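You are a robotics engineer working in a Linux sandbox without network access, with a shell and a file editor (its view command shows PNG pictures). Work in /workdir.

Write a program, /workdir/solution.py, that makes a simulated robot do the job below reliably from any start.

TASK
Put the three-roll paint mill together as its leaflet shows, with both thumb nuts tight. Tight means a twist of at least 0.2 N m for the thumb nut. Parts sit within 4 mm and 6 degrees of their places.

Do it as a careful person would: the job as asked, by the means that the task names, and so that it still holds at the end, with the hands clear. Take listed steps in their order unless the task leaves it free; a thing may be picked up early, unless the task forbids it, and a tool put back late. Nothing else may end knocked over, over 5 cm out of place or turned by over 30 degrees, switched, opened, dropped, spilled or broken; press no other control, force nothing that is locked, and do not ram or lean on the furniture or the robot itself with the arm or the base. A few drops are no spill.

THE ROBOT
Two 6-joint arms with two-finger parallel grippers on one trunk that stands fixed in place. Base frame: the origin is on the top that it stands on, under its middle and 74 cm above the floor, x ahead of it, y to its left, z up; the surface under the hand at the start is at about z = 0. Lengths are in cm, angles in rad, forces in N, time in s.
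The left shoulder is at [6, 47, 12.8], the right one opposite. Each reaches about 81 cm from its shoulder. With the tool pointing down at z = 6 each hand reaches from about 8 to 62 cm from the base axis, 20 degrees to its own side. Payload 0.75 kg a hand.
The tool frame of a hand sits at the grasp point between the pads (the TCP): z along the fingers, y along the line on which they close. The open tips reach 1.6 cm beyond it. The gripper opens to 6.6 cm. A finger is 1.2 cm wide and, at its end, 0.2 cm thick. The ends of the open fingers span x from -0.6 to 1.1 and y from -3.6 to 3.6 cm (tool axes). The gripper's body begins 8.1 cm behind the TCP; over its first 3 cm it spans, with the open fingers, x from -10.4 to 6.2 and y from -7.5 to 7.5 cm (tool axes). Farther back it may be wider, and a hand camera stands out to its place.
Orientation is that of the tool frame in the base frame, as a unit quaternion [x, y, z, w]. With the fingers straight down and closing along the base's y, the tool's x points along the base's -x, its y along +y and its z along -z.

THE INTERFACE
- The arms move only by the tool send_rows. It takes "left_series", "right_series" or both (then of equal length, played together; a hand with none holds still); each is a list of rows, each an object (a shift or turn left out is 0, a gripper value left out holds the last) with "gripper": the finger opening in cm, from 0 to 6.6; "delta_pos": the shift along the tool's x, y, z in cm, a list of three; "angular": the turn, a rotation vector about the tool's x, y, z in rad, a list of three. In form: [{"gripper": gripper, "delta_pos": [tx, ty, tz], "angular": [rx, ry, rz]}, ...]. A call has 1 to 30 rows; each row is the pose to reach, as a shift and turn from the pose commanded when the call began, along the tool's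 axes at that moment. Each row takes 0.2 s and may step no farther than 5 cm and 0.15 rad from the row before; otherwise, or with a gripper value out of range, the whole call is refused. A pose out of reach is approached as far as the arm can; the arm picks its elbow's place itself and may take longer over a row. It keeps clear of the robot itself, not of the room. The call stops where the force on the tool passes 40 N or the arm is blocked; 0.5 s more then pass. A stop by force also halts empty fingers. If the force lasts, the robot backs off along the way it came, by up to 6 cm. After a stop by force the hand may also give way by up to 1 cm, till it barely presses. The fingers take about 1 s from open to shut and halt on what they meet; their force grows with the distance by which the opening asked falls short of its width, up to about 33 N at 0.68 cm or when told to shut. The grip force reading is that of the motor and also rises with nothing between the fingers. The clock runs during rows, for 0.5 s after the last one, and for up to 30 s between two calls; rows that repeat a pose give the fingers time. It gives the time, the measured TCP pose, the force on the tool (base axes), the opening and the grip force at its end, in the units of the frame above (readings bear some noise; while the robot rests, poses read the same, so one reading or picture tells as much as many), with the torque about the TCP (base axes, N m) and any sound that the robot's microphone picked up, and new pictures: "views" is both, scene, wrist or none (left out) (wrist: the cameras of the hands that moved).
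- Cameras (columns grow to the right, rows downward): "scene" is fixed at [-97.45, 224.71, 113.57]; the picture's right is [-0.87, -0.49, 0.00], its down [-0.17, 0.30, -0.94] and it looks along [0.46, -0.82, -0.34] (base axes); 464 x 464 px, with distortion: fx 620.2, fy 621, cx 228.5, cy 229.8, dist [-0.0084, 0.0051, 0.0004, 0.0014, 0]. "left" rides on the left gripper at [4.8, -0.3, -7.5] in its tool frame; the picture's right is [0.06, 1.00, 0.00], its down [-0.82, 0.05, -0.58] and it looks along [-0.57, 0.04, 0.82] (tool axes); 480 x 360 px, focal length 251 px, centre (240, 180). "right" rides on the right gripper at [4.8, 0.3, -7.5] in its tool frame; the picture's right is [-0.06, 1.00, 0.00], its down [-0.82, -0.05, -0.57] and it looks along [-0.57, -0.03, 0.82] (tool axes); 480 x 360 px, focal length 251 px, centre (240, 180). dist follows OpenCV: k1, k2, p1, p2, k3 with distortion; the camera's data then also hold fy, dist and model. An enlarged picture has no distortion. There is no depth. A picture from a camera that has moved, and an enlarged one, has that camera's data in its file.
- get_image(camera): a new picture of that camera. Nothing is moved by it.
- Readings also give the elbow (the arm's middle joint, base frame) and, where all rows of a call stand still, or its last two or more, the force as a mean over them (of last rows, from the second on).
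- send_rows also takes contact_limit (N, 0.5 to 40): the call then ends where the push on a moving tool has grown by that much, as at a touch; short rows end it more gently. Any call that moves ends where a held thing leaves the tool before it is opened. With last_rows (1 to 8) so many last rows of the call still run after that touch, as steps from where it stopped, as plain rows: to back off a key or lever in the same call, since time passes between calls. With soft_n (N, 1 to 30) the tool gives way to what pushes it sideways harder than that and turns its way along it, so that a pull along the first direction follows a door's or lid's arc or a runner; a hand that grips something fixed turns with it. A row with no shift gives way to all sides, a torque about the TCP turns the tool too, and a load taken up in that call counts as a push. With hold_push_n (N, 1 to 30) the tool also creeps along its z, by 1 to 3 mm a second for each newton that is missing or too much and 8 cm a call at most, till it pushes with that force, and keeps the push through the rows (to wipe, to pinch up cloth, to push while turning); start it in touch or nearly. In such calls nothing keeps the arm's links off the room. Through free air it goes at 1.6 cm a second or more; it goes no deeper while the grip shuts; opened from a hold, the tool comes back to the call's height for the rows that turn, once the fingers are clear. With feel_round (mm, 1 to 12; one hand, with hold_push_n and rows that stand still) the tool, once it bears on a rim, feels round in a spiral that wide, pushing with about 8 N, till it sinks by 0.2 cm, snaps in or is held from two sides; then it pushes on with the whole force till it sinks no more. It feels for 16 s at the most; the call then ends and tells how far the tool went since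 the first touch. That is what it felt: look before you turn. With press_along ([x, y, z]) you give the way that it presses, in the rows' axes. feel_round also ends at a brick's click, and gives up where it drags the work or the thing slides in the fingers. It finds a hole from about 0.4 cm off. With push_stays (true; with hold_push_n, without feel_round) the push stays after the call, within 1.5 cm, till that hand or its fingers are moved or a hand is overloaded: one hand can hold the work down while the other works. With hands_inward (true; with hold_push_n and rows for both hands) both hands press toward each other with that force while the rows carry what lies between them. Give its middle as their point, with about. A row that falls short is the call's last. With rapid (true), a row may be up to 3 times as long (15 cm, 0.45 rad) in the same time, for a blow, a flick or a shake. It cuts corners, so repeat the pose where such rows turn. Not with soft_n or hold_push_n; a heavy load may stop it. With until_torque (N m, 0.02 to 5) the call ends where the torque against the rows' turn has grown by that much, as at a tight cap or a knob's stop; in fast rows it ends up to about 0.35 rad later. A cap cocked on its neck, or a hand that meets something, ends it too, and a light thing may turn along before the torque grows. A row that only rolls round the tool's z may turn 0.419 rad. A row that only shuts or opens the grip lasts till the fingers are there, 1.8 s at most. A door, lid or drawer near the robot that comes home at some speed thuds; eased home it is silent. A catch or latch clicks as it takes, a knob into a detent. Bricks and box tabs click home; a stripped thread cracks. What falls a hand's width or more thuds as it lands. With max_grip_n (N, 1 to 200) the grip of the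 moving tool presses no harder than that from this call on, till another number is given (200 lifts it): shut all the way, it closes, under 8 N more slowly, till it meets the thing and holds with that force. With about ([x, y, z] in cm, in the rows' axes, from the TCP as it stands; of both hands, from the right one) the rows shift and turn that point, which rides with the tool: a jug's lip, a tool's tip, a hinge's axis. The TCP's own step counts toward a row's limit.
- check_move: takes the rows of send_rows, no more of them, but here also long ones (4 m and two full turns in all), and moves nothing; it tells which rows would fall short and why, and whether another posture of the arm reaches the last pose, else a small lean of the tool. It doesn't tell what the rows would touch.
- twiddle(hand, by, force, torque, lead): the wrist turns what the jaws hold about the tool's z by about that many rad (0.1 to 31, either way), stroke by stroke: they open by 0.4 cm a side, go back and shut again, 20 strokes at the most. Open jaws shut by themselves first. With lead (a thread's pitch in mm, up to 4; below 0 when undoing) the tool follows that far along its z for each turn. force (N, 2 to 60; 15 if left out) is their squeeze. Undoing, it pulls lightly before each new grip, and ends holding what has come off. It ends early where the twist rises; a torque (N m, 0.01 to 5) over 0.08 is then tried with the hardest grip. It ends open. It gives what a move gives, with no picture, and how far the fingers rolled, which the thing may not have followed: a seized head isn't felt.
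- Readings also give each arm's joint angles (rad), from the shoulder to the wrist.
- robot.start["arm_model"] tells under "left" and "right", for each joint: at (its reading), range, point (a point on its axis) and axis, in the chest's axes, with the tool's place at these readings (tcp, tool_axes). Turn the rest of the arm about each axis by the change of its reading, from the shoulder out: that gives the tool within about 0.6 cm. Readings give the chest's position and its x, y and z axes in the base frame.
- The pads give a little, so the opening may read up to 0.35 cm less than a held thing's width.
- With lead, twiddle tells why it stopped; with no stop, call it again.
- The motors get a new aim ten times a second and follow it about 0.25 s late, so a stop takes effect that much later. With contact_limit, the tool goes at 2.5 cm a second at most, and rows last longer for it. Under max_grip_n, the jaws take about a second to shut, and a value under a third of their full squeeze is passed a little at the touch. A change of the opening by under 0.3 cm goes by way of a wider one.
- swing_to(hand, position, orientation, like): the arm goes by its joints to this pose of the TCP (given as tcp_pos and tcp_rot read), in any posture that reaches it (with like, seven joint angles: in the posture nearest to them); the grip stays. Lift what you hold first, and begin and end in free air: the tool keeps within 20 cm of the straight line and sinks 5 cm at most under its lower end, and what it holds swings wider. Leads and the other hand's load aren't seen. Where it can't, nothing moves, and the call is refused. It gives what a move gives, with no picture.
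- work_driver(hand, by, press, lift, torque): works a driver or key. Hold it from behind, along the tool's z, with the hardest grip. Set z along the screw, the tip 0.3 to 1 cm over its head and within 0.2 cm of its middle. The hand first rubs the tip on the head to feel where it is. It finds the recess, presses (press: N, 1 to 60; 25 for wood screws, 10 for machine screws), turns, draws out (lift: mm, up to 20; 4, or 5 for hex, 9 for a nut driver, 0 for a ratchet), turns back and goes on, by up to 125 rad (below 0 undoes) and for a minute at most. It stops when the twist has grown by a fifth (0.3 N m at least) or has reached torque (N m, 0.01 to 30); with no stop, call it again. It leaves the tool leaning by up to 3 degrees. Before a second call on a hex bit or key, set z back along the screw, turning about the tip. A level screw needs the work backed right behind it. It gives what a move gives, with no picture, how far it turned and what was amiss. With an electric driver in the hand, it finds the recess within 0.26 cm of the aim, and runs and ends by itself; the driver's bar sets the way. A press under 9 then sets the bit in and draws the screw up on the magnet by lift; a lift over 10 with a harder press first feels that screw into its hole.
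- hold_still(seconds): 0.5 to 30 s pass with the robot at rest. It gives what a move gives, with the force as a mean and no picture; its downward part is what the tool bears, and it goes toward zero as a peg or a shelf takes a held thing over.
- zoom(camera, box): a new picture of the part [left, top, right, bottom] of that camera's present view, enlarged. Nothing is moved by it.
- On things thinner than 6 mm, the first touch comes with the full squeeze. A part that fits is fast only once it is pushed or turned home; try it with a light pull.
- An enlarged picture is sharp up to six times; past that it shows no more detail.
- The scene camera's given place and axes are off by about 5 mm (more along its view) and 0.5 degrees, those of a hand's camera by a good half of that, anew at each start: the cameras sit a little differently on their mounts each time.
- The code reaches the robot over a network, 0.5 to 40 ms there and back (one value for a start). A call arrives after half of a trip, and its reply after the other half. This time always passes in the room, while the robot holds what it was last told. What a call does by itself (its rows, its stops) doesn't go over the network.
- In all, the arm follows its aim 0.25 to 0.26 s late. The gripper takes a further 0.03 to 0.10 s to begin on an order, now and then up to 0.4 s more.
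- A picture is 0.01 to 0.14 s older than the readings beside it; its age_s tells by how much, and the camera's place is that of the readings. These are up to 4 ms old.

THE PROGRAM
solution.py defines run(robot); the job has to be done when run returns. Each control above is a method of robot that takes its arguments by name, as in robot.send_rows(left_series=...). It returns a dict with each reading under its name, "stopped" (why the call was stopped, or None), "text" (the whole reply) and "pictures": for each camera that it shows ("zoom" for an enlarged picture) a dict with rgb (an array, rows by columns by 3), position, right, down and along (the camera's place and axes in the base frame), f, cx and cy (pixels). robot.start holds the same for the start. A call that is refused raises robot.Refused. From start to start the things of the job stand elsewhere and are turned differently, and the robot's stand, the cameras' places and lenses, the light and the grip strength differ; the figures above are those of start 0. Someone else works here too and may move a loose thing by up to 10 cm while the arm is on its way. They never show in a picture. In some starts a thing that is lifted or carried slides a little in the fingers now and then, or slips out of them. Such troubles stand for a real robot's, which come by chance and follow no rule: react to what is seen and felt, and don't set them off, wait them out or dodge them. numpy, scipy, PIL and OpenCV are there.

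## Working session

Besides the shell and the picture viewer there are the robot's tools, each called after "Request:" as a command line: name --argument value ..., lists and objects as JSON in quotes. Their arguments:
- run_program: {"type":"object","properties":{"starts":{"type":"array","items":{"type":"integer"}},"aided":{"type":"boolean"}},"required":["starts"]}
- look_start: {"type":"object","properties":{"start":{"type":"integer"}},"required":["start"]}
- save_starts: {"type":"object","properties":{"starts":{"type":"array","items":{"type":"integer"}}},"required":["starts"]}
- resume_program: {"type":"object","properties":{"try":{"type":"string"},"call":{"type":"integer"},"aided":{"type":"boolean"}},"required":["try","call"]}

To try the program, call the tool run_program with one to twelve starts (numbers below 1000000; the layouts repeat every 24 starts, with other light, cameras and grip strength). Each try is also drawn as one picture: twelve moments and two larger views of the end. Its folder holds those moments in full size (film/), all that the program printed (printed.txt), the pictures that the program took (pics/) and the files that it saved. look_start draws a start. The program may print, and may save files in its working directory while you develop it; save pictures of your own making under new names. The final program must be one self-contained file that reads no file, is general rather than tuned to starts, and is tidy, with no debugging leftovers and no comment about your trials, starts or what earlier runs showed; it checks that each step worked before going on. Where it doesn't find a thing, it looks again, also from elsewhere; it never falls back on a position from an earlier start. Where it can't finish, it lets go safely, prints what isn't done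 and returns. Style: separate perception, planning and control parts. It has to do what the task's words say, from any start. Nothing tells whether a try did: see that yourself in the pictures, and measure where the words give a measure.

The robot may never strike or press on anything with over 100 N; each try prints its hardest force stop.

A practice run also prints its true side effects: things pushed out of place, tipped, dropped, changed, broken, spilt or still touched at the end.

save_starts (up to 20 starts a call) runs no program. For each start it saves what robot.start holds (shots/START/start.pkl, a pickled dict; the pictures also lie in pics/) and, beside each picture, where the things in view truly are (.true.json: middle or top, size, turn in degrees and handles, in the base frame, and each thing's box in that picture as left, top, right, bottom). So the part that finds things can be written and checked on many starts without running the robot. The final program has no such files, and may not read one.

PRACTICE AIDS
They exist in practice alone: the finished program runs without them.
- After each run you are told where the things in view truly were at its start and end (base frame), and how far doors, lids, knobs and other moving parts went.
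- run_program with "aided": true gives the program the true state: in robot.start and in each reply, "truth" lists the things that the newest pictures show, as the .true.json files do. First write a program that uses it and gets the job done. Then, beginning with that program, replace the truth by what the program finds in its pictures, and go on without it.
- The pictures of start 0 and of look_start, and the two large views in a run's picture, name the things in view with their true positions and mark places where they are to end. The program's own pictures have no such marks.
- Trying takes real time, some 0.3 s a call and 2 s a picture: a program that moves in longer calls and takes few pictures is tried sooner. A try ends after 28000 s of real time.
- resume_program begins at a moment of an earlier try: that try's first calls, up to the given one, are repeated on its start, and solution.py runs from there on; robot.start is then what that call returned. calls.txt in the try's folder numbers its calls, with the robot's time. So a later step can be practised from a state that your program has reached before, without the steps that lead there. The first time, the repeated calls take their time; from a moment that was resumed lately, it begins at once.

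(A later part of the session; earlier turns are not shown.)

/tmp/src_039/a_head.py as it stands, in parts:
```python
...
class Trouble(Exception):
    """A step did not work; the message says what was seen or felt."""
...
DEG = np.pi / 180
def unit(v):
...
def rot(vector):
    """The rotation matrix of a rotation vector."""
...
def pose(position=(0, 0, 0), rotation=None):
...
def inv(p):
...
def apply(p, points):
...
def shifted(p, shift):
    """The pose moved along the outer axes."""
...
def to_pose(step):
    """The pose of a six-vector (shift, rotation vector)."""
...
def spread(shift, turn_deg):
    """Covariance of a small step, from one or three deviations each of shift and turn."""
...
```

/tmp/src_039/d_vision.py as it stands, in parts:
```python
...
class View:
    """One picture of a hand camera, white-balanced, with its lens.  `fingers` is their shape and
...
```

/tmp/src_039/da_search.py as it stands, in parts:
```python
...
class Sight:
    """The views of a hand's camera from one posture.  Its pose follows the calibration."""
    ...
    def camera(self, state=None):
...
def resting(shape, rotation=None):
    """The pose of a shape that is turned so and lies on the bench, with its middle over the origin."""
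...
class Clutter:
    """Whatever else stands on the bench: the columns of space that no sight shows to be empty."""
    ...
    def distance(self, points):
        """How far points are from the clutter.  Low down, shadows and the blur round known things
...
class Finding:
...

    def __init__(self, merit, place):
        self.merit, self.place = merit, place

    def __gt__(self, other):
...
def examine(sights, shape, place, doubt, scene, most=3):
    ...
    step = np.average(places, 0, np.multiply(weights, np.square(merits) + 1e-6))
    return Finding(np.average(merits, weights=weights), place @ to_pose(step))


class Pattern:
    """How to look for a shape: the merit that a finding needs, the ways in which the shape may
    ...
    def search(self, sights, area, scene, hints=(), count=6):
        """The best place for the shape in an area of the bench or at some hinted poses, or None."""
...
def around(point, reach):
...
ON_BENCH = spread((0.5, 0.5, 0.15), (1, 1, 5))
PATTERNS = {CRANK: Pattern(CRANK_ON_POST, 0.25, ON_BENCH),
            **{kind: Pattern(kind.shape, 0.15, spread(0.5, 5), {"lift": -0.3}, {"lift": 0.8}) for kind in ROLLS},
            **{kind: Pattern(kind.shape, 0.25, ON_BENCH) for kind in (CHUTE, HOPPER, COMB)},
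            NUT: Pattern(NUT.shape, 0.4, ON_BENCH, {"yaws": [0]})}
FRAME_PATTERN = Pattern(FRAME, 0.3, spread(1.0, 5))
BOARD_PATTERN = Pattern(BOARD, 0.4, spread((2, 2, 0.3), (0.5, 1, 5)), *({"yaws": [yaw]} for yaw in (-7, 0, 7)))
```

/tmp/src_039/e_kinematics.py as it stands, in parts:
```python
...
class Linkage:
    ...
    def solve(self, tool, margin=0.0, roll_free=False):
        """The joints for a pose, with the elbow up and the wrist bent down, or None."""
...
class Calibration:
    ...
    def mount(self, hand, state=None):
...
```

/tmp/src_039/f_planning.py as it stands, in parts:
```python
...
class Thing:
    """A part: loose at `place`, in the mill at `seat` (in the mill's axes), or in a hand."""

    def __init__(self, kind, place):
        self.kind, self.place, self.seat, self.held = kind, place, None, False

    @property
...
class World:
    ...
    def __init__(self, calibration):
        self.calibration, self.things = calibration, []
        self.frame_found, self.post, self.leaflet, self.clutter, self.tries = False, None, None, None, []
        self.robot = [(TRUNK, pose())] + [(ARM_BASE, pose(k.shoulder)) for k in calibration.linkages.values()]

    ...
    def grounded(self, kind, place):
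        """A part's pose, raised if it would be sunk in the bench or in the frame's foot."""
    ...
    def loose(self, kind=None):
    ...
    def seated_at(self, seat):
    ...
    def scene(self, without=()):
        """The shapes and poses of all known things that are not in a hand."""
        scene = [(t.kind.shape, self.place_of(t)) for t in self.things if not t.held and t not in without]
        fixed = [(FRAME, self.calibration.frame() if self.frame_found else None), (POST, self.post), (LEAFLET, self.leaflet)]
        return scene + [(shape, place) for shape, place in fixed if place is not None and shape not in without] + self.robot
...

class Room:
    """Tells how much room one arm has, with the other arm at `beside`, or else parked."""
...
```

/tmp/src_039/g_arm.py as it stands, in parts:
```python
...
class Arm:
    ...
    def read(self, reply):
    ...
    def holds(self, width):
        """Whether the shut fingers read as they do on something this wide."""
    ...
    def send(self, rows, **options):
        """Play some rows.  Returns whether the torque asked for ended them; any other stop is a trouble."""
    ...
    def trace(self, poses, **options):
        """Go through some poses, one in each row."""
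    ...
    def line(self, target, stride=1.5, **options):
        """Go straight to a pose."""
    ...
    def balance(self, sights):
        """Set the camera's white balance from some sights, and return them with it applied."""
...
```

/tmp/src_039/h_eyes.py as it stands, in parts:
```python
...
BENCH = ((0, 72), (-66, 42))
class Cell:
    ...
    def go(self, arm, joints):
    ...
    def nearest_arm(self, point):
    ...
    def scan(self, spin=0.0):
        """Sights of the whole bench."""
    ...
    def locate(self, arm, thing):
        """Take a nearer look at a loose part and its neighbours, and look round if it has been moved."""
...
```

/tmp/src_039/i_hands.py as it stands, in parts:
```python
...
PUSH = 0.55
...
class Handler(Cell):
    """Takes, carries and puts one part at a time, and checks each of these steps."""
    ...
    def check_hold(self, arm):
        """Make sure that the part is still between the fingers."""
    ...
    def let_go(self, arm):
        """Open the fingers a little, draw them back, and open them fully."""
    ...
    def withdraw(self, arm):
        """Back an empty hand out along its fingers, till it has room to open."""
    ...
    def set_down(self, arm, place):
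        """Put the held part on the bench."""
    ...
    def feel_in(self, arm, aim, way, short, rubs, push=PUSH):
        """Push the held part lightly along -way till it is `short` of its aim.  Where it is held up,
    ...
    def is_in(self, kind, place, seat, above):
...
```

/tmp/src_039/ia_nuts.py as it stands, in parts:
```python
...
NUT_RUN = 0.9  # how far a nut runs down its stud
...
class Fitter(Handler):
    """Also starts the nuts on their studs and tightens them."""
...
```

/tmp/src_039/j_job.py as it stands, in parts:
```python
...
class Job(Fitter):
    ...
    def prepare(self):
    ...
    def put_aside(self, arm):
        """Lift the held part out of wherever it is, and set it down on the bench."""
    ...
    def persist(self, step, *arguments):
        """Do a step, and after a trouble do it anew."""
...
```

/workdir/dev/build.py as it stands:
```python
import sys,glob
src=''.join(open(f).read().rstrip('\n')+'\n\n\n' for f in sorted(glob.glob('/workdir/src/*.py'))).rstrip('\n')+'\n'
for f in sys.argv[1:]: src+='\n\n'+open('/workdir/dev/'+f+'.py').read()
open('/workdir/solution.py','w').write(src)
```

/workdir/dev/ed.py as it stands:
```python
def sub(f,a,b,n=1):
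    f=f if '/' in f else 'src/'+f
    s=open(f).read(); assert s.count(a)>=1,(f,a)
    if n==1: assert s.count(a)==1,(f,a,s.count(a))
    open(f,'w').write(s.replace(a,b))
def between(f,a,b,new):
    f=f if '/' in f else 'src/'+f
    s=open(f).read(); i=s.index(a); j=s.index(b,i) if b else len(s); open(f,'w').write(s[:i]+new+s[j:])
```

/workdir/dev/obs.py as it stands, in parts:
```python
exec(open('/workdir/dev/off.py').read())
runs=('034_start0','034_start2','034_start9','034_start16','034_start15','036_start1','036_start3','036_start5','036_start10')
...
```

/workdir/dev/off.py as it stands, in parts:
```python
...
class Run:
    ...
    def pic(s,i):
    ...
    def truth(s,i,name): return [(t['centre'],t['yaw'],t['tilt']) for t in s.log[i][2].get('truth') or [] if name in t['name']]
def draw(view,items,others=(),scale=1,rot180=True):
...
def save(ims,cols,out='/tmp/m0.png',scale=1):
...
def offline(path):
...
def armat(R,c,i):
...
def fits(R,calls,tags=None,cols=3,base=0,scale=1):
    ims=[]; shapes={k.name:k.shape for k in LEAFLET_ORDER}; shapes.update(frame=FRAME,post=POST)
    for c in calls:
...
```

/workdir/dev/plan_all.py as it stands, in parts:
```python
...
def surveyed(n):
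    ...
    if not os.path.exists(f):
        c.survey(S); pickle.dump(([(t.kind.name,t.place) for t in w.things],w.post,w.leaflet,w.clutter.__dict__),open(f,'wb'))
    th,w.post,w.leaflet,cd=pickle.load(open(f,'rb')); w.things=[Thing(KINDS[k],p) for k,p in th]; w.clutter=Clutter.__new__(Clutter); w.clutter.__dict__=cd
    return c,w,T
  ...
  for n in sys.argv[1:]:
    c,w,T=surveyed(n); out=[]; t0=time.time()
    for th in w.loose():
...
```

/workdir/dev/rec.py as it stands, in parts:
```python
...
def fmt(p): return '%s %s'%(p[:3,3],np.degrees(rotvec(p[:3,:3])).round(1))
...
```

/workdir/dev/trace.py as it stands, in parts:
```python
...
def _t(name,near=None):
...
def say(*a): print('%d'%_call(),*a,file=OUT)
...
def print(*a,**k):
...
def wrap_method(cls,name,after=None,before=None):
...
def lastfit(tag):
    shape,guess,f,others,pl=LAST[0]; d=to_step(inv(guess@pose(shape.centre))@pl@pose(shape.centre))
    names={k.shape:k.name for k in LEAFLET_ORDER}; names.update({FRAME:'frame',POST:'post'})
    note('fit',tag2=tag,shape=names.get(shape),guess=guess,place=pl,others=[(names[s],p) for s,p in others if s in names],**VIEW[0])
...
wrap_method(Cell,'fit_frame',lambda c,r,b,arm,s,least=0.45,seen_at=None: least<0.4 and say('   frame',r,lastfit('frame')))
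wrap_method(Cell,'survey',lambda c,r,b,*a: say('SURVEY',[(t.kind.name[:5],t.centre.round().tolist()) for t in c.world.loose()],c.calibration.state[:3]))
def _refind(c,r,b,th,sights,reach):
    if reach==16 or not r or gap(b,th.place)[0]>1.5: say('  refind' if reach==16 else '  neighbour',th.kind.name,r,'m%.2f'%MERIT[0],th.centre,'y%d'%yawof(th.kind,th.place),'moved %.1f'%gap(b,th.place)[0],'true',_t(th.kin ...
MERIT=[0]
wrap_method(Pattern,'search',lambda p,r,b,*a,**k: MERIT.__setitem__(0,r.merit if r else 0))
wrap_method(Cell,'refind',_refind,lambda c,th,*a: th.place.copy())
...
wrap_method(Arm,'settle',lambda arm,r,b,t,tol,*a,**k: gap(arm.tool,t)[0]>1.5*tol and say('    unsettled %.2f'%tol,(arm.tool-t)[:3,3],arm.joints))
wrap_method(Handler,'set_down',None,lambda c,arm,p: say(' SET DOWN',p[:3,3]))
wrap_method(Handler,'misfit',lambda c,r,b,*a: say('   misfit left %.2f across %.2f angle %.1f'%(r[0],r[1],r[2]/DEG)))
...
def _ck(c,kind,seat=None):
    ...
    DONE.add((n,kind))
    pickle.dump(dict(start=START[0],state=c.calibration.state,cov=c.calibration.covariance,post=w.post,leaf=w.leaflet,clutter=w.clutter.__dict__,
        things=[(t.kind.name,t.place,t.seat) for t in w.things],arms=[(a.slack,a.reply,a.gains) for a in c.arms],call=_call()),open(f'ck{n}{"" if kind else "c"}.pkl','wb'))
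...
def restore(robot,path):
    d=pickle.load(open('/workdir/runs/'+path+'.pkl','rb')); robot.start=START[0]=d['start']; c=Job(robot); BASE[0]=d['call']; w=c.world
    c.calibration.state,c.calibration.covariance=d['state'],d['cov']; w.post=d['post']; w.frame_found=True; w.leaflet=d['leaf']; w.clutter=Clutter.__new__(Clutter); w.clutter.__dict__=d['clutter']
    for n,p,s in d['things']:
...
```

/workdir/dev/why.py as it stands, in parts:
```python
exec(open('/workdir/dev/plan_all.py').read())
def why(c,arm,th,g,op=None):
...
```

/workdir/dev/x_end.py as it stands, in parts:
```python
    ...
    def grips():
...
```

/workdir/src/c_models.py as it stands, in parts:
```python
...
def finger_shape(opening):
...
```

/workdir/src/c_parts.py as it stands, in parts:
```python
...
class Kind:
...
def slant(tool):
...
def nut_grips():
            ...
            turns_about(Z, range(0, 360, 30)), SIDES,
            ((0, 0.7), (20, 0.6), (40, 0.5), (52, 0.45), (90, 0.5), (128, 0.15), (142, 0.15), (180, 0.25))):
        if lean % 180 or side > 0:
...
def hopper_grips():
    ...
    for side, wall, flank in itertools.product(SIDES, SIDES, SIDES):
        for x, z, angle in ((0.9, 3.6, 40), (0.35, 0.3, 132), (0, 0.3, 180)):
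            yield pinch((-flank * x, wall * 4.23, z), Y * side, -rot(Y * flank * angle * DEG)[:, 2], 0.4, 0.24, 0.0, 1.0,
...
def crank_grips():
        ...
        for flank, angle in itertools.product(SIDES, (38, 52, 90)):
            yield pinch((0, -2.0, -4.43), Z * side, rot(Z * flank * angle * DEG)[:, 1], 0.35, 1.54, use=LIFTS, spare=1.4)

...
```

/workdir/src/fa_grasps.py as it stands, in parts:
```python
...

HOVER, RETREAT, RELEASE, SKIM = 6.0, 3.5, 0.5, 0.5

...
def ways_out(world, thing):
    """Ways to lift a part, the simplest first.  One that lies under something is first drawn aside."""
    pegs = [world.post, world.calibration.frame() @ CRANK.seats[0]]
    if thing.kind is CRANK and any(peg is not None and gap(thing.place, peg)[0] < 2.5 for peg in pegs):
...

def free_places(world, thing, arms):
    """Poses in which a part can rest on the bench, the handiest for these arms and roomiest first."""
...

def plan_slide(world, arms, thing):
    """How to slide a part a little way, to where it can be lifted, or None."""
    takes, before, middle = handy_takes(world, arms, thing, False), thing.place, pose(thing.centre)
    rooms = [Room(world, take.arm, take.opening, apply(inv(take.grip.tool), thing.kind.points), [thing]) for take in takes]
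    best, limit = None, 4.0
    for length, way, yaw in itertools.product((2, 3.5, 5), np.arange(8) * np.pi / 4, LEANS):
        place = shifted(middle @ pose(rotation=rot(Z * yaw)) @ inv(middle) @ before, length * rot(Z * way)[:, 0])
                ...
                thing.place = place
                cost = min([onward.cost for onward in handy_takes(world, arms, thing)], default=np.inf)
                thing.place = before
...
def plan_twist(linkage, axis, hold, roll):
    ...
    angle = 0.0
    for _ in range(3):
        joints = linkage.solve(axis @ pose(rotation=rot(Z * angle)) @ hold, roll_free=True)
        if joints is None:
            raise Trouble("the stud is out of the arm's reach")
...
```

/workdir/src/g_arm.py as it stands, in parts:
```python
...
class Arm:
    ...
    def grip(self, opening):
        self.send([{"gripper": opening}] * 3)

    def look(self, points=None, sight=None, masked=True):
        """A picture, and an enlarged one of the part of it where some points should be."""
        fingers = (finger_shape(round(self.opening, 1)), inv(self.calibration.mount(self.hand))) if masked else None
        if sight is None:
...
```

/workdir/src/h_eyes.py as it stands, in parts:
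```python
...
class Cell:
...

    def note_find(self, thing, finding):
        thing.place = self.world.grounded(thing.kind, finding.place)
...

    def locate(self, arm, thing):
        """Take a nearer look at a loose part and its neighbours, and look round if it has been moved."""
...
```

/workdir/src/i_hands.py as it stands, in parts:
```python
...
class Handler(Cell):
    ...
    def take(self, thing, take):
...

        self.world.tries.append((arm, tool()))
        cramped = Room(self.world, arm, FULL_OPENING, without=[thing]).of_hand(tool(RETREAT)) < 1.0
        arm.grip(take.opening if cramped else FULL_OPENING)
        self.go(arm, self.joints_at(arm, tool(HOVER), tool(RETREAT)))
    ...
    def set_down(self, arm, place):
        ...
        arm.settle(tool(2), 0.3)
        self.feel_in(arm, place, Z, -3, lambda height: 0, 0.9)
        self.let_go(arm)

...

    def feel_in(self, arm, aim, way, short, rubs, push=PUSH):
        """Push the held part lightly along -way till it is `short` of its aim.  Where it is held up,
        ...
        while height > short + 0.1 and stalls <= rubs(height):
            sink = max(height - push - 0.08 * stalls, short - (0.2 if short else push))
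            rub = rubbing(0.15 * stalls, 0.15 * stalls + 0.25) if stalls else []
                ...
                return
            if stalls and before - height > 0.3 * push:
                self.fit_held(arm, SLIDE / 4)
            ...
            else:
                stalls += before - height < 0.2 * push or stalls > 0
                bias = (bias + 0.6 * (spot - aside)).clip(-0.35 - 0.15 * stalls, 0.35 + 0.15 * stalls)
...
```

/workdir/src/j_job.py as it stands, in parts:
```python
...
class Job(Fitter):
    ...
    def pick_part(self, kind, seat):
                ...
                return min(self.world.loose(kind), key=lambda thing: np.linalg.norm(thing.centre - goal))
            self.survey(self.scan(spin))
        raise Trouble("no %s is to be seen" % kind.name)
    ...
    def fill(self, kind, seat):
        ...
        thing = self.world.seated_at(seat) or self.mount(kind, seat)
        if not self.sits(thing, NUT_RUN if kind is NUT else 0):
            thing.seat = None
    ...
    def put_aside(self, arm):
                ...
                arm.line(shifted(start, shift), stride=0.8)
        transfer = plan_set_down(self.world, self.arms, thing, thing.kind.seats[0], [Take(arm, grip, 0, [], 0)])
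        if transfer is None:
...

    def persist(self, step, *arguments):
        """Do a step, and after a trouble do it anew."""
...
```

```bash
cd /workdir && python3 - <<'EOF'
exec(open('dev/ed.py').read())
sub('c_parts.py','(128, 0.15), (142, 0.15), (180, 0.25)','(133, 0.05), (142, 0.05), (180, 0.25)')
sub('c_parts.py','((0.9, 3.6, 40), (0.35, 0.3, 132), (0, 0.3, 180))','((0.9, 3.6, 40), (0.45, 0.2, 136), (0, 0.3, 180))')
sub('c_parts.py','[:, 1], 0.35, 1.54','[:, 1], 0.25, 1.54')
# ---- world
sub('f_planning.py','''    """A part: loose at `place`, in the mill at `seat` (in the mill's axes), or in a hand."""

    def __init__(self, kind, place):
        self.kind, self.place, self.seat, self.held = kind, place, None, False
''','''    """A part: loose at `place`, in the mill at `seat` (in the mill's axes), or in a hand.  Once it has
    been handled, it may lie in any of its rests."""

    def __init__(self, kind, place, handled=False):
        self.kind, self.place, self.seat, self.held, self.handled = kind, place, None, False, handled
''')
sub('f_planning.py','''        self.frame_found, self.post, self.leaflet, self.clutter, self.tries = False, None, None, None, []
''','''        self.frame_found, self.fixtures, self.clutter, self.tries = False, {}, None, []
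''')
between('f_planning.py','        fixed = [(FRAME','class Room','''        fixed = [(FRAME, self.calibration.frame())] * self.frame_found + list(self.fixtures.items())
        return scene + [(shape, place) for shape, place in fixed if shape not in without] + self.robot

    def obstacles(self, without=()):
        """The scene and the walls.  Till the leaflet is found, all of the bench's rear is avoided."""
        rear = [] if LEAFLET in self.fixtures else [(LEAFLET, pose((46, y, 0))) for y in (-21, 21)]
        return self.scene(without) + rear + [(WALLS, self.calibration.frame())] * self.frame_found


''')
sub('fa_grasps.py','pegs = [world.post, ','pegs = [world.fixtures.get(POST), ')
between('fa_grasps.py','def free_places','def plan_slide','''def free_places(world, thing, rest, arms):
    """Poses in which a part can lie on the bench in a rest, the handiest for these arms and roomiest first."""
    frame = world.calibration.frame()
    cells = np.stack(np.meshgrid(np.arange(-4, 72), np.arange(-70, 44), [1.5], indexing="ij"), -1).reshape(76, 114, 3)
    points = cells.reshape(-1, 3)
    free = np.min([points[:, 0] - 2, world.clutter.distance(points) - 1.5]
                  + [other.distance(apply(inv(place), points), 5) for other, place in world.obstacles([thing])]
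                  + [kind.shape.distance(apply(inv(frame @ kind.seats[0]), points + 2 * Z), 5) for kind in (CHUTE, CRANK)],
                  axis=0).reshape(cells.shape[:2])
    spots = cells[12:-12:2, 12:-12:2].reshape(-1, 3) * [1, 1, 0]
    stretch = np.max([np.abs(np.linalg.norm(spots - arm.linkage.shoulder * [1, 1, 0], axis=1) - 36) for arm in arms], axis=0)
    choices = []
    for turn in turns_about(Z, range(0, 360, 30)):
        lying = resting(thing.kind.shape, (turn @ rest)[:3, :3])
        index = np.round(spots[:, None] + apply(lying, thing.kind.points) - cells[0, 0]).astype(int)
        room = free[index[..., 0], index[..., 1]].min(1)
        choices += [(max(stretch[k], 12) - 3 * min(room[k], 4), shifted(lying, spots[k])) for k in np.flatnonzero(room > 1.5)]
    return [place for _, place in sorted(choices, key=lambda choice: choice[0])]


def eased(kind, place, grip):
    """A resting pose, tipped a little if the tool is then more upright.  The part falls back by itself."""
    tool = place @ grip.tool
    tip = rot(unit(np.cross(tool[:3, 2], -Z)) * np.clip(slant(tool) - 0.65, 0, EASE))
    tipped = pose(place[:3, 3], tip @ place[:3, :3])
    return shifted(tipped, -Z * apply(tipped, kind.shape.corners)[:, 2].min())


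def grips_for(kind, rank):
    """The grips with which a part can be put down in a rest of this rank."""
    return [grip for grip in kind.grips if grip.use >= LIFTS and slant(kind.rest_for(grip, rank) @ grip.tool) < 1.1]


def plan_set_down(world, arms, thing, seat, takes, rank):
    """A place on the bench to which one of these takes can bring a part, in a rest of this rank, and
    from which it can be mounted or turned further."""
    kind, before = thing.kind, thing.place
    mounter = min(arms, key=lambda arm: np.linalg.norm(arm.linkage.shoulder - (world.calibration.frame() @ seat)[:3, 3]))
    onward_grips, choices = grips_for(kind, rank - 1) if rank else [], []
    for take in takes[:4]:
        room, count = Room(world, take.arm, take.grip.width + RELEASE, without=[thing]), len(choices)
        for order, place in enumerate(free_places(world, thing, kind.rest_for(take.grip, rank), {take.arm, mounter})[:1500]):
            tool = eased(kind, place, take.grip) @ take.grip.tool
            if len(choices) < count + 10 and slant(tool) < 0.9 and line_room(room, tool, tool @ pose(-Z * HOVER)) > 0:
                choices.append((take.cost + order / 200 + 0.1 * (len(choices) - count), take, place))
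    try:
        for tried, (_, take, thing.place) in enumerate(sorted(choices, key=lambda choice: choice[0])[:25]):
            limit = 1.8 + 0.2 * tried
            if (any(onward.cost < limit for onward in handy_takes(world, arms, thing, onward_grips)) if rank
                    else plan_transfer(world, arms, thing, seat, limit)):
                return Transfer(take, place=eased(kind, thing.place, take.grip))
    finally:
        thing.place = before
    return None


def handy_takes(world, arms, thing, grips, lifting=True):
    """The best few takes of a part with these grips."""
    choices = [(grip.cost + slant(thing.place @ grip.tool), arm, grip) for arm in arms for grip in grips
               if slant(thing.place @ grip.tool) < 1.0 and arm.linkage.solve(thing.place @ grip.tool, 0.06) is not None]
    takes = []
    for cost, arm, grip in sorted(choices, key=lambda choice: choice[0]):
        take = len(takes) < 8 and plan_take(world, arm, thing, grip, lifting)
        if take:
            take.cost += cost
            takes.append(take)
    takes.sort(key=lambda take: take.cost)
    return [take for take in takes if take.cost < takes[0].cost + 0.8]


def plan_relay(world, arms, thing, seat):
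    """How to carry a part to a better place on the bench, turning it up if it has fallen over, or None."""
    for rank in range(thing.kind.rank(thing.place) + 1):
        takes = handy_takes(world, arms, thing, grips_for(thing.kind, rank))
        transfer = takes and plan_set_down(world, arms, thing, seat, takes, rank)
        if transfer:
            return transfer
    return None


''')
sub('fa_grasps.py','''handy_takes(world, arms, thing, False), thing.place''','''handy_takes(world, arms, thing, thing.kind.grips, False), thing.place''')
sub('fa_grasps.py','''    best, limit = None, 4.0
''','''    best, limit, lifts = None, 4.0, grips_for(thing.kind, thing.kind.rank(before))
''')
sub('fa_grasps.py','handy_takes(world, arms, thing)], default','handy_takes(world, arms, thing, lifts)], default')
sub('fa_grasps.py','HOVER, RETREAT, RELEASE, SKIM = 6.0, 3.5, 0.5, 0.5','HOVER, RETREAT, RELEASE, SKIM, EASE = 6.0, 3.5, 0.5, 0.5, 14 * DEG')
# ---- perception
sub('da_search.py','''    def __init__(self, merit, place):
        self.merit, self.place = merit, place
''','''    def __init__(self, merit, place, shape=None):
        self.merit, self.place, self.shape = merit, place, shape
''')
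sub('da_search.py','place @ to_pose(step))\n','place @ to_pose(step), shape)\n')
sub('da_search.py','''FRAME_PATTERN =''','''FALLEN_PATTERNS = {kind: Pattern(kind.shape, 0.25, spread((0.5, 0.5, 0.15), (3, 3, 10)),
                                 *({"rotation": rest[:3, :3]} for rests in kind.rests for rest in rests if rest[2, 2] < 0.9))
                   for kind in (COMB, NUT, HOPPER, CRANK)}
RACK_PATTERN = Pattern(RACK, 0.3, ON_BENCH, {"yaws": range(0, 180, 10)})
FRAME_PATTERN =''')
between('h_eyes.py','    def note_find','    def locate','''    def search(self, thing, sights, area, hints=(), count=6):
        """Look for a loose part in an area and note its place.  Returns whether it was found."""
        kind, world = thing.kind, self.world
        findings = [PATTERNS[kind].search(sights, area, world.scene([thing] + [POST] * (kind is CRANK)), hints, count)]
        if thing.handled and kind in FALLEN_PATTERNS:
            findings.append(FALLEN_PATTERNS[kind].search(sights, area, world.scene([thing]), hints, 8))
        finding = max(filter(None, findings), default=None)
        if finding:
            thing.place = world.grounded(kind, finding.place)
            if finding.shape is CRANK_ON_POST:
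                world.fixtures[POST] = finding.place
        return bool(finding)

    def survey(self, sights, handled=False):
        """Find the leaflet, the loose parts, the rack and the clutter anew, in sights of the whole bench."""
        world = self.world
        sights = [sight for arm in self.arms for sight in arm.balance([s for s in sights if s.hand == arm.hand])]
        world.things = [thing for thing in world.things if thing not in world.loose()]
        board = BOARD_PATTERN.search(sights, ((40, 85), BENCH[1]), world.scene([LEAFLET]), count=1)
        if board:
            world.fixtures[LEAFLET] = board.place
        for kind in PATTERNS:
            for _ in range(len(kind.seats) - sum(thing.kind is kind for thing in world.things)):
                thing = Thing(kind, None, handled)
                if self.search(thing, sights, BENCH):
                    world.things.append(thing)
        rack = RACK_PATTERN.search(sights, BENCH, world.scene([RACK]), count=2)
        if rack:
            world.fixtures[RACK] = rack.place
        world.clutter = Clutter(sights, BENCH, world.scene())

    def refind(self, thing, sights, reach):
        """Look for a loose part round the place where it was, and in the seats that it may have fallen
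        into from there.  Returns whether it was found."""
        kind, frame = thing.kind, self.calibration.frame()
        seats = [frame @ shifted(seat, left * unit(kind.way_in)) for seat in kind.seats for left in (0.1, 0.7)
                 if thing.handled and not self.world.seated_at(seat)]
        hints = [thing.place] + [seat for seat in seats if np.linalg.norm((seat - thing.place)[:2, 3]) < 5]
        return self.search(thing, sights, around(thing.centre, reach), hints, 3)

''')
sub('i_hands.py','''        self.world.tries.append((arm, tool()))
''','''        self.world.tries.append((arm, tool()))
        thing.handled = True
''')
sub('i_hands.py','''        self.feel_in(arm, place, Z, -3, lambda height: 0, 0.9)
''','''        self.feel_in(arm, place, Z, -3, lambda height: 0)
        arm.line(arm.tool)
''')
sub('i_hands.py','rubs, push=PUSH):','rubs):')
s=open('src/i_hands.py').read()
s=s.replace('height - push - 0.08','height - PUSH - 0.08').replace('if short else push)','if short else PUSH)').replace('0.3 * push','0.3 * PUSH').replace('0.2 * push','0.2 * PUSH'); open('src/i_hands.py','w').write(s)
sub('g_arm.py','''        self.send([{"gripper": opening}] * 3)
''','''        try:
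            self.send([{"gripper": opening}] * 3)
        except Trouble:  # a part that has just slipped out stops one call
            self.send([{"gripper": opening}] * 3)
''')
sub('j_job.py','self.survey(self.scan(spin))','self.survey(self.scan(spin), handled=True)')
sub('j_job.py','''        for _ in range(3):
            self.locate(self.nearest_arm(thing.centre), thing)
            if kind is NUT and self.is_in(kind, thing.place, seat, NUT_RUN):''','''        for _ in range(5):
            self.locate(self.nearest_arm(thing.centre), thing)
            if self.is_in(kind, thing.place, seat, NUT_RUN * (kind is NUT)):''')
sub('j_job.py','NUT_RUN if kind is NUT else 0','NUT_RUN * (kind is NUT)')
between('j_job.py','        transfer = plan_set_down(','    def persist','''        rank = min(range(len(thing.kind.rests)), key=lambda rank: max(0.9, slant(thing.kind.rest_for(grip, rank) @ grip.tool) - EASE))
        transfer = plan_set_down(self.world, self.arms, thing, thing.kind.seats[0], [Take(arm, grip, 0, [], 0)], rank)
        if transfer is None:
            raise Trouble("there is no place to put the %s down" % thing.kind.name)
        self.set_down(arm, transfer.place)

    def note_loss(self, arm):
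        """A part has slipped out: it is taken to lie under the hand, till a look shows where."""
        thing, place = arm.held, arm.tool @ arm.in_hand
        self.let_go(arm)
        if not on_frame(self.world, thing):
            thing.place = shifted(place, -Z * apply(place, thing.kind.points)[:, 2].min())

    def recover(self):
        """After a trouble: put down what is held, and free the hands."""
        for arm in self.arms:
            if arm.held is None:
                self.withdraw(arm)
            elif arm.holds(arm.width):
                self.put_aside(arm)
            else:
                self.note_loss(arm)

''')
# dev adaptation
for f in ('dev/off.py','dev/trace.py'):
    s=open(f).read()
    s=s.replace("w.post=d['post']; w.frame_found=True; w.leaflet=d['leaf'];","w.frame_found=True; w.fixtures={s:p for s,p in ((POST,d['post']),(LEAFLET,d['leaf']),(RACK,d.get('rack'))) if p is not None};")
    s=s.replace("post=w.post,leaf=w.leaflet,","post=w.fixtures.get(POST),leaf=w.fixtures.get(LEAFLET),rack=w.fixtures.get(RACK),")
    s=s.replace("{FRAME:'frame',POST:'post'}","{FRAME:'frame',POST:'post',RACK:'rack'}").replace("frame=FRAME,post=POST","frame=FRAME,post=POST,rack=RACK")
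    s=s.replace("lambda c,r,b,*a: say('SURVEY'","lambda c,r,b,*a,**k: say('SURVEY',len(c.world.fixtures)")
    s=s.replace("'y%d'%yawof(th.kind,th.place),'moved","'y%d'%yawof(th.kind,th.place),'up',th.place[2,:3].round(1),'moved")
    s=s.replace("MERIT.__setitem__(0,r.merit if r else 0))","MERIT.append(round(float(r.merit),2) if r else 0))").replace("'m%.2f'%MERIT[0]","MERIT[-2 if th.handled and th.kind in FALLEN_PATTERNS else -1:]")
    open(f,'w').write(s)
s=open('dev/plan_all.py').read()
s=s.replace("w.post,w.leaflet,w.clutter.__dict__","[w.fixtures.get(k) for k in (POST,LEAFLET,RACK)],w.clutter.__dict__").replace("th,w.post,w.leaflet,cd=pickle.load(open(f,'rb'));","th,fx,cd=pickle.load(open(f,'rb')); w.fixtures={k:p for k,p in zip((POST,LEAFLET,RACK),fx) if p is not None};")
s=s.replace("c,w,T=surveyed(n); out=[];","c,w,T=surveyed(n); out=[str(w.fixtures[RACK][:3,3].round(1)) if RACK in w.fixtures else 'NORACK'];")
open('dev/plan_all.py','w').write(s)
EOF
grep -n "post\b\|\.leaflet" src/*.py | grep -v '"""' | head; rm -f /tmp/w*.pkl; (time python3 dev/plan_all.py 0 1 2 3 4 5 > /tmp/pa1.txt 2>&1 &  python3 dev/plan_all.py 9 10 14 15 16 19 > /tmp/pa2.txt 2>&1; wait); cat /tmp/pa1.txt /tmp/pa2.txt
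```

```text
0 [34.9 17.1  0. ] l0/14!0.1 r2/0s1.6 l0/29s0.3 r0/0 r0/0 r0/0!0.4 RELAY:thumbr19/19!0.9[  8. -18.] r0/0!0.4 r1/0 r0/29 r0/0!0.7 3s
1 [32.4 17.5  0. ] l1/14 l18/14s1.7 l0/29s0.3 r0/0 r0/0 l0/0!0.4 r0/0!0.4 r0/0 r0/29 r0/0!0.7 2s
2 [35.   7.9  0. ] r2/0 RELAY:brassl2/0[10.  1.] r14/14s1.0 r1/29s0.2 r0/0 r0/0 r0/0!0.3 r0/0!0.4 r1/0!0.2 r0/29 r0/0!0.7 4s
3 [34.4 17.9  0.1] SLIDE:l16/16!0.9[-2.  -0.1]14 CLEAR:r1/0!2.3[ 10. -13.] l0/14 r3/0s1.6 r0/29s0.3 r0/0 r0/0 r0/0!0.4 r0/0!0.4 r0/0 r0/29 r0/0!0.7 16s
4 [35.1 13.1  0.1] RELAY:two-gl0/0!1.8[10.  2.] r14/0 r4/14s1.0 l30/44!1.1 r14/14 r0/0 r0/0!0.4 r0/0!0.4 r0/0!0.4 r0/29 r0/0!0.7 3s
5 [35.1 17.9  0. ] l0/14!0.2 r4/0s1.6 l15/29s0.3!0.3 r0/0 r0/0 r0/0!0.4 r0/0!0.4 r0/0 r0/29!0.3w r0/0!0.7 2s
9 [34.1 17.8  0. ] RELAY:two-gl4/0!1.9[10.  2.] r14/0 r2/0s1.6!0.3 l1/29s0.3!1.2 r0/0 r0/0 l0/0!0.4 r0/0!0.4 r1/0 r0/29 r0/0!0.7 4s
10 [34.1 17.7  0.1] CLEAR:r3/0!2.2w[  8. -23.] l3/14 l17/14s1.7 r0/29s0.3 r0/0 r0/0 r0/0!0.4 r0/0!0.4 r0/0!0.1 r0/29 r0/0!0.7 4s
14 [34.4 17.8  0. ] l1/14 r12/21s1.2 l14/14s1.0 r0/0 r0/0 r0/0!0.4 r0/0!0.4 r0/0 r0/29 r0/0!0.7 2s
15 [34.4 17.5  0. ] CLEAR:l1/0!2.3[12. -1.] l2/14 r15/0s1.6!0.3 r0/29s0.3 r0/0 r14/14!0.3w r0/0!0.4 r0/0!0.8 r1/0 r0/29 r0/0!0.7 2s
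16 [34.8 17.3  0. ] l0/14 r15/0s1.6!0.3w l0/29s0.3!0.7 r0/0 RELAY:bearil14/14!0.8w[12.  0.] r0/0 r0/0!0.4 r0/0!0.4 r1/0 r0/29 r0/0!0.7 3s
19 [34.6 17.3  0.1] l3/14 l16/14s1.7!2.5 l0/29s0.3 l0/0 r0/0 r0/0!0.4 r0/0!0.4 r0/0 r0/29 r0/0!0.7 1s
real	2m35.239s
user	2m33.163s
sys	0m0.760s
```

```bash
cd /workdir && cat >> dev/off.py <<'EOF'
def sight_at(R,c,i):
    arm=armat(R,c,i); F=(finger_shape(round(arm.opening,1)),inv(c.calibration.mount(arm.hand)))
    s=Sight(arm.hand,arm.reading,c.calibration,View(R.pic(i),arm.gains,F))
    if i+1<len(R.log) and R.log[i+1][0]=='zoom': s.views.append(View(R.pic(i+1),arm.gains,F))
    return s
EOF
cat > /tmp/n1.py <<'EOF'
exec(open('/workdir/dev/off.py').read())
R=Run('039_start10'); c=offline('039_start10/ck6'); w=c.world
idx=[i for i in range(168,186) if R.log[i][0]=='get_image']; print(idx)
S=[sight_at(R,c,i) for i in idx]
th=w.loose(NUT)[0]; th.handled=True; ims=[]
_ex=Pattern.examine
def ex(self,sights,place,scene):
    f=_ex(self,sights,place,scene); print('   up',place[2,2].round(1),'az %4d'%np.degrees(np.arctan2(place[1,2],place[0,2])),'-> %.2f'%f.merit,apply(f.place,self.shape.centre),f.place[:3,2]); return f
Pattern.examine=ex
for k in range(1):
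    t=time.time(); r=c.refind(th,S[k:k+2],16); print(r,th.centre,th.place[:3,2],time.time()-t)
    for s in S[k:k+2]: ims.append(draw(s.views[1],[(NUT.shape,inv(s.camera())@th.place)]))
save(ims,2)
print(R.truth(idx[0],'nut'))
t=time.time(); tr=plan_relay(w,c.arms,th,NUT.seats[1]); print(time.time()-t,tr and (tr.take.arm.hand,slant(th.place@tr.take.grip.tool)/DEG,slant(tr.place@tr.take.grip.tool)/DEG,fmt(tr.place),tr.take.cost))
EOF
python3 /tmp/n1.py
```

```text
[171, 174, 178, 182]
   up 1.0 az -110 -> 0.00 [ 23.5  -37.45   0.76] [-0.  0.  1.]
   up 1.0 az    0 -> 0.09 [ 22.54 -36.69   0.75] [-0.  0.  1.]
   up 1.0 az   96 -> 0.07 [ 22.49 -36.55   0.74] [0. 0. 1.]
   up 1.0 az -110 -> 0.00 [ 23.51 -37.45   0.75] [-0.01  0.    1.  ]
   up 0.0 az  150 -> 0.66 [ 22.74 -36.52   1.24] [-0.9   0.44  0.  ]
   up 0.0 az  -19 -> 0.22 [ 22.53 -36.84   1.24] [ 0.9  -0.44  0.01]
   up 0.0 az -149 -> 0.13 [ 22.65 -36.09   1.27] [-0.85 -0.53 -0.01]
   up 0.0 az  -80 -> 0.12 [ 22.68 -36.44   1.25] [ 0.24 -0.97 -0.03]
   up 0.0 az   40 -> 0.09 [ 22.72 -36.52   1.26] [ 0.69  0.72 -0.01]
   up -1.0 az -170 -> 0.14 [ 22.4  -36.18   0.77] [-0.02  0.01 -1.  ]
   up -1.0 az   10 -> 0.14 [ 22.39 -36.18   0.77] [-0.02  0.01 -1.  ]
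   up -1.0 az  -70 -> 0.14 [ 22.5  -36.2    0.75] [-0.04 -0.05 -1.  ]
   up -1.0 az   70 -> 0.14 [ 22.39 -36.17   0.77] [-0.04  0.01 -1.  ]
   up -1.0 az  130 -> 0.13 [ 22.49 -36.25   0.78] [-0.01  0.01 -1.  ]
   up 0.0 az  153 -> 0.66 [ 22.76 -36.51   1.23] [-0.89  0.45 -0.01]
True [ 22.76 -36.51   1.26] [-0.89  0.45 -0.01] 1.2084987163543701
[([31.3, 1.6, 11.3], -127.0, 0), ([23.4, -37.0, 1.2], -116.0, 90)]
0.8190557956695557 ('right', np.float64(0.5073270320718161), np.float64(0.0), '[  7.25 -22.     1.25] [ 0. 90.  0.]', np.float64(0.00885452709402406))
```

View /tmp/m0.png

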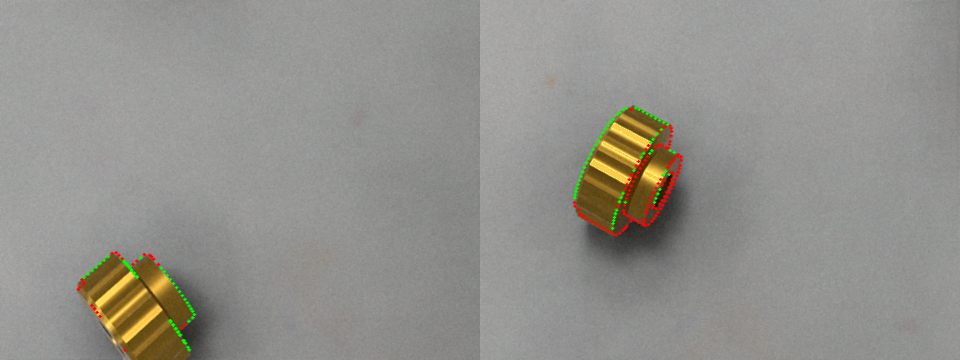

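```bash
cd /workdir && cat > dev/x_drop.py <<'EOF'
DROP=[COMB,NUT,HOPPER,CHUTE,CRANK]; DROPPED={}
_take=Handler.take
def take(c,thing,t):
    _take(c,thing,t); k=thing.kind; n=sum(x.kind is k and x.seat is not None for x in c.world.things)
    if k in DROP and (k,n) not in DROPPED:
        DROPPED[k,n]=1; arm=t.arm; room=c.room(arm)
        for _ in range(40):
            tool=shifted(arm.tool,np.r_[RNG.uniform(-3,3,2),RNG.uniform(0,7)])@pose(rotation=rot(np.r_[RNG.uniform(-0.7,0.7,2),RNG.uniform(-1,1)]))
            q=arm.linkage.solve(tool,0.05)
            if q is not None and room(q)>2: c.go(arm,q); break
        arm.grip(min(6.6,arm.width+1.5)); arm.send([{}]*6); arm.grip(0)
        say('DROPPED',k.name,'from',(arm.tool@arm.in_hand)[:3,3],'true',_t(k.name,arm.tool[:3,3]))
        c.check_hold(arm)
Handler.take=take
wrap_method(Handler,'set_down',lambda c,r,b,arm,p: say('  PUT',b.kind.name,'true',_t(b.kind.name,p[:3,3])),lambda c,arm,p: arm.held)
Fitter.tighten=lambda c,seat: None
NUT_RUN=0.9
_sits=Handler.sits
Handler.sits=lambda c,th,above=0: _sits(c,th,0.9 if th.kind is NUT else above)
@recorded
def run(robot):
    global RNG
    START[0]=robot.start; RNG=np.random.default_rng(int(abs(robot.start['left_tcp_pos'][0]*100))+SEED); c=Job(robot); c.prepare()
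    for kind in DROP:
        for seat in kind.seats:
            try: c.persist(c.fill,kind,seat); print('In place',kind.name)
            except Trouble as e:
                print('FAILED',kind.name)
                try: c.recover()
                except Trouble as e: print('stuck',e); return
                for t in c.world.loose(kind):
                    if t.handled: c.world.things.remove(t); break
                c.world.things.append(Thing(kind,c.calibration.frame()@seat)); c.world.things[-1].seat=seat
SEED=0
EOF
python3 - <<'EOF'
exec(open('/workdir/dev/ed.py').read())
sub('dev/trace.py',"say(' SET DOWN',p[:3,3]))","say(' SET DOWN',p[:3,3],'up',p[2,:3].round(1),'slant %d'%(slant(p@inv(arm.in_hand))/DEG)))")
EOF
python3 dev/build.py rec trace x_drop
```

```text
(no output)
```

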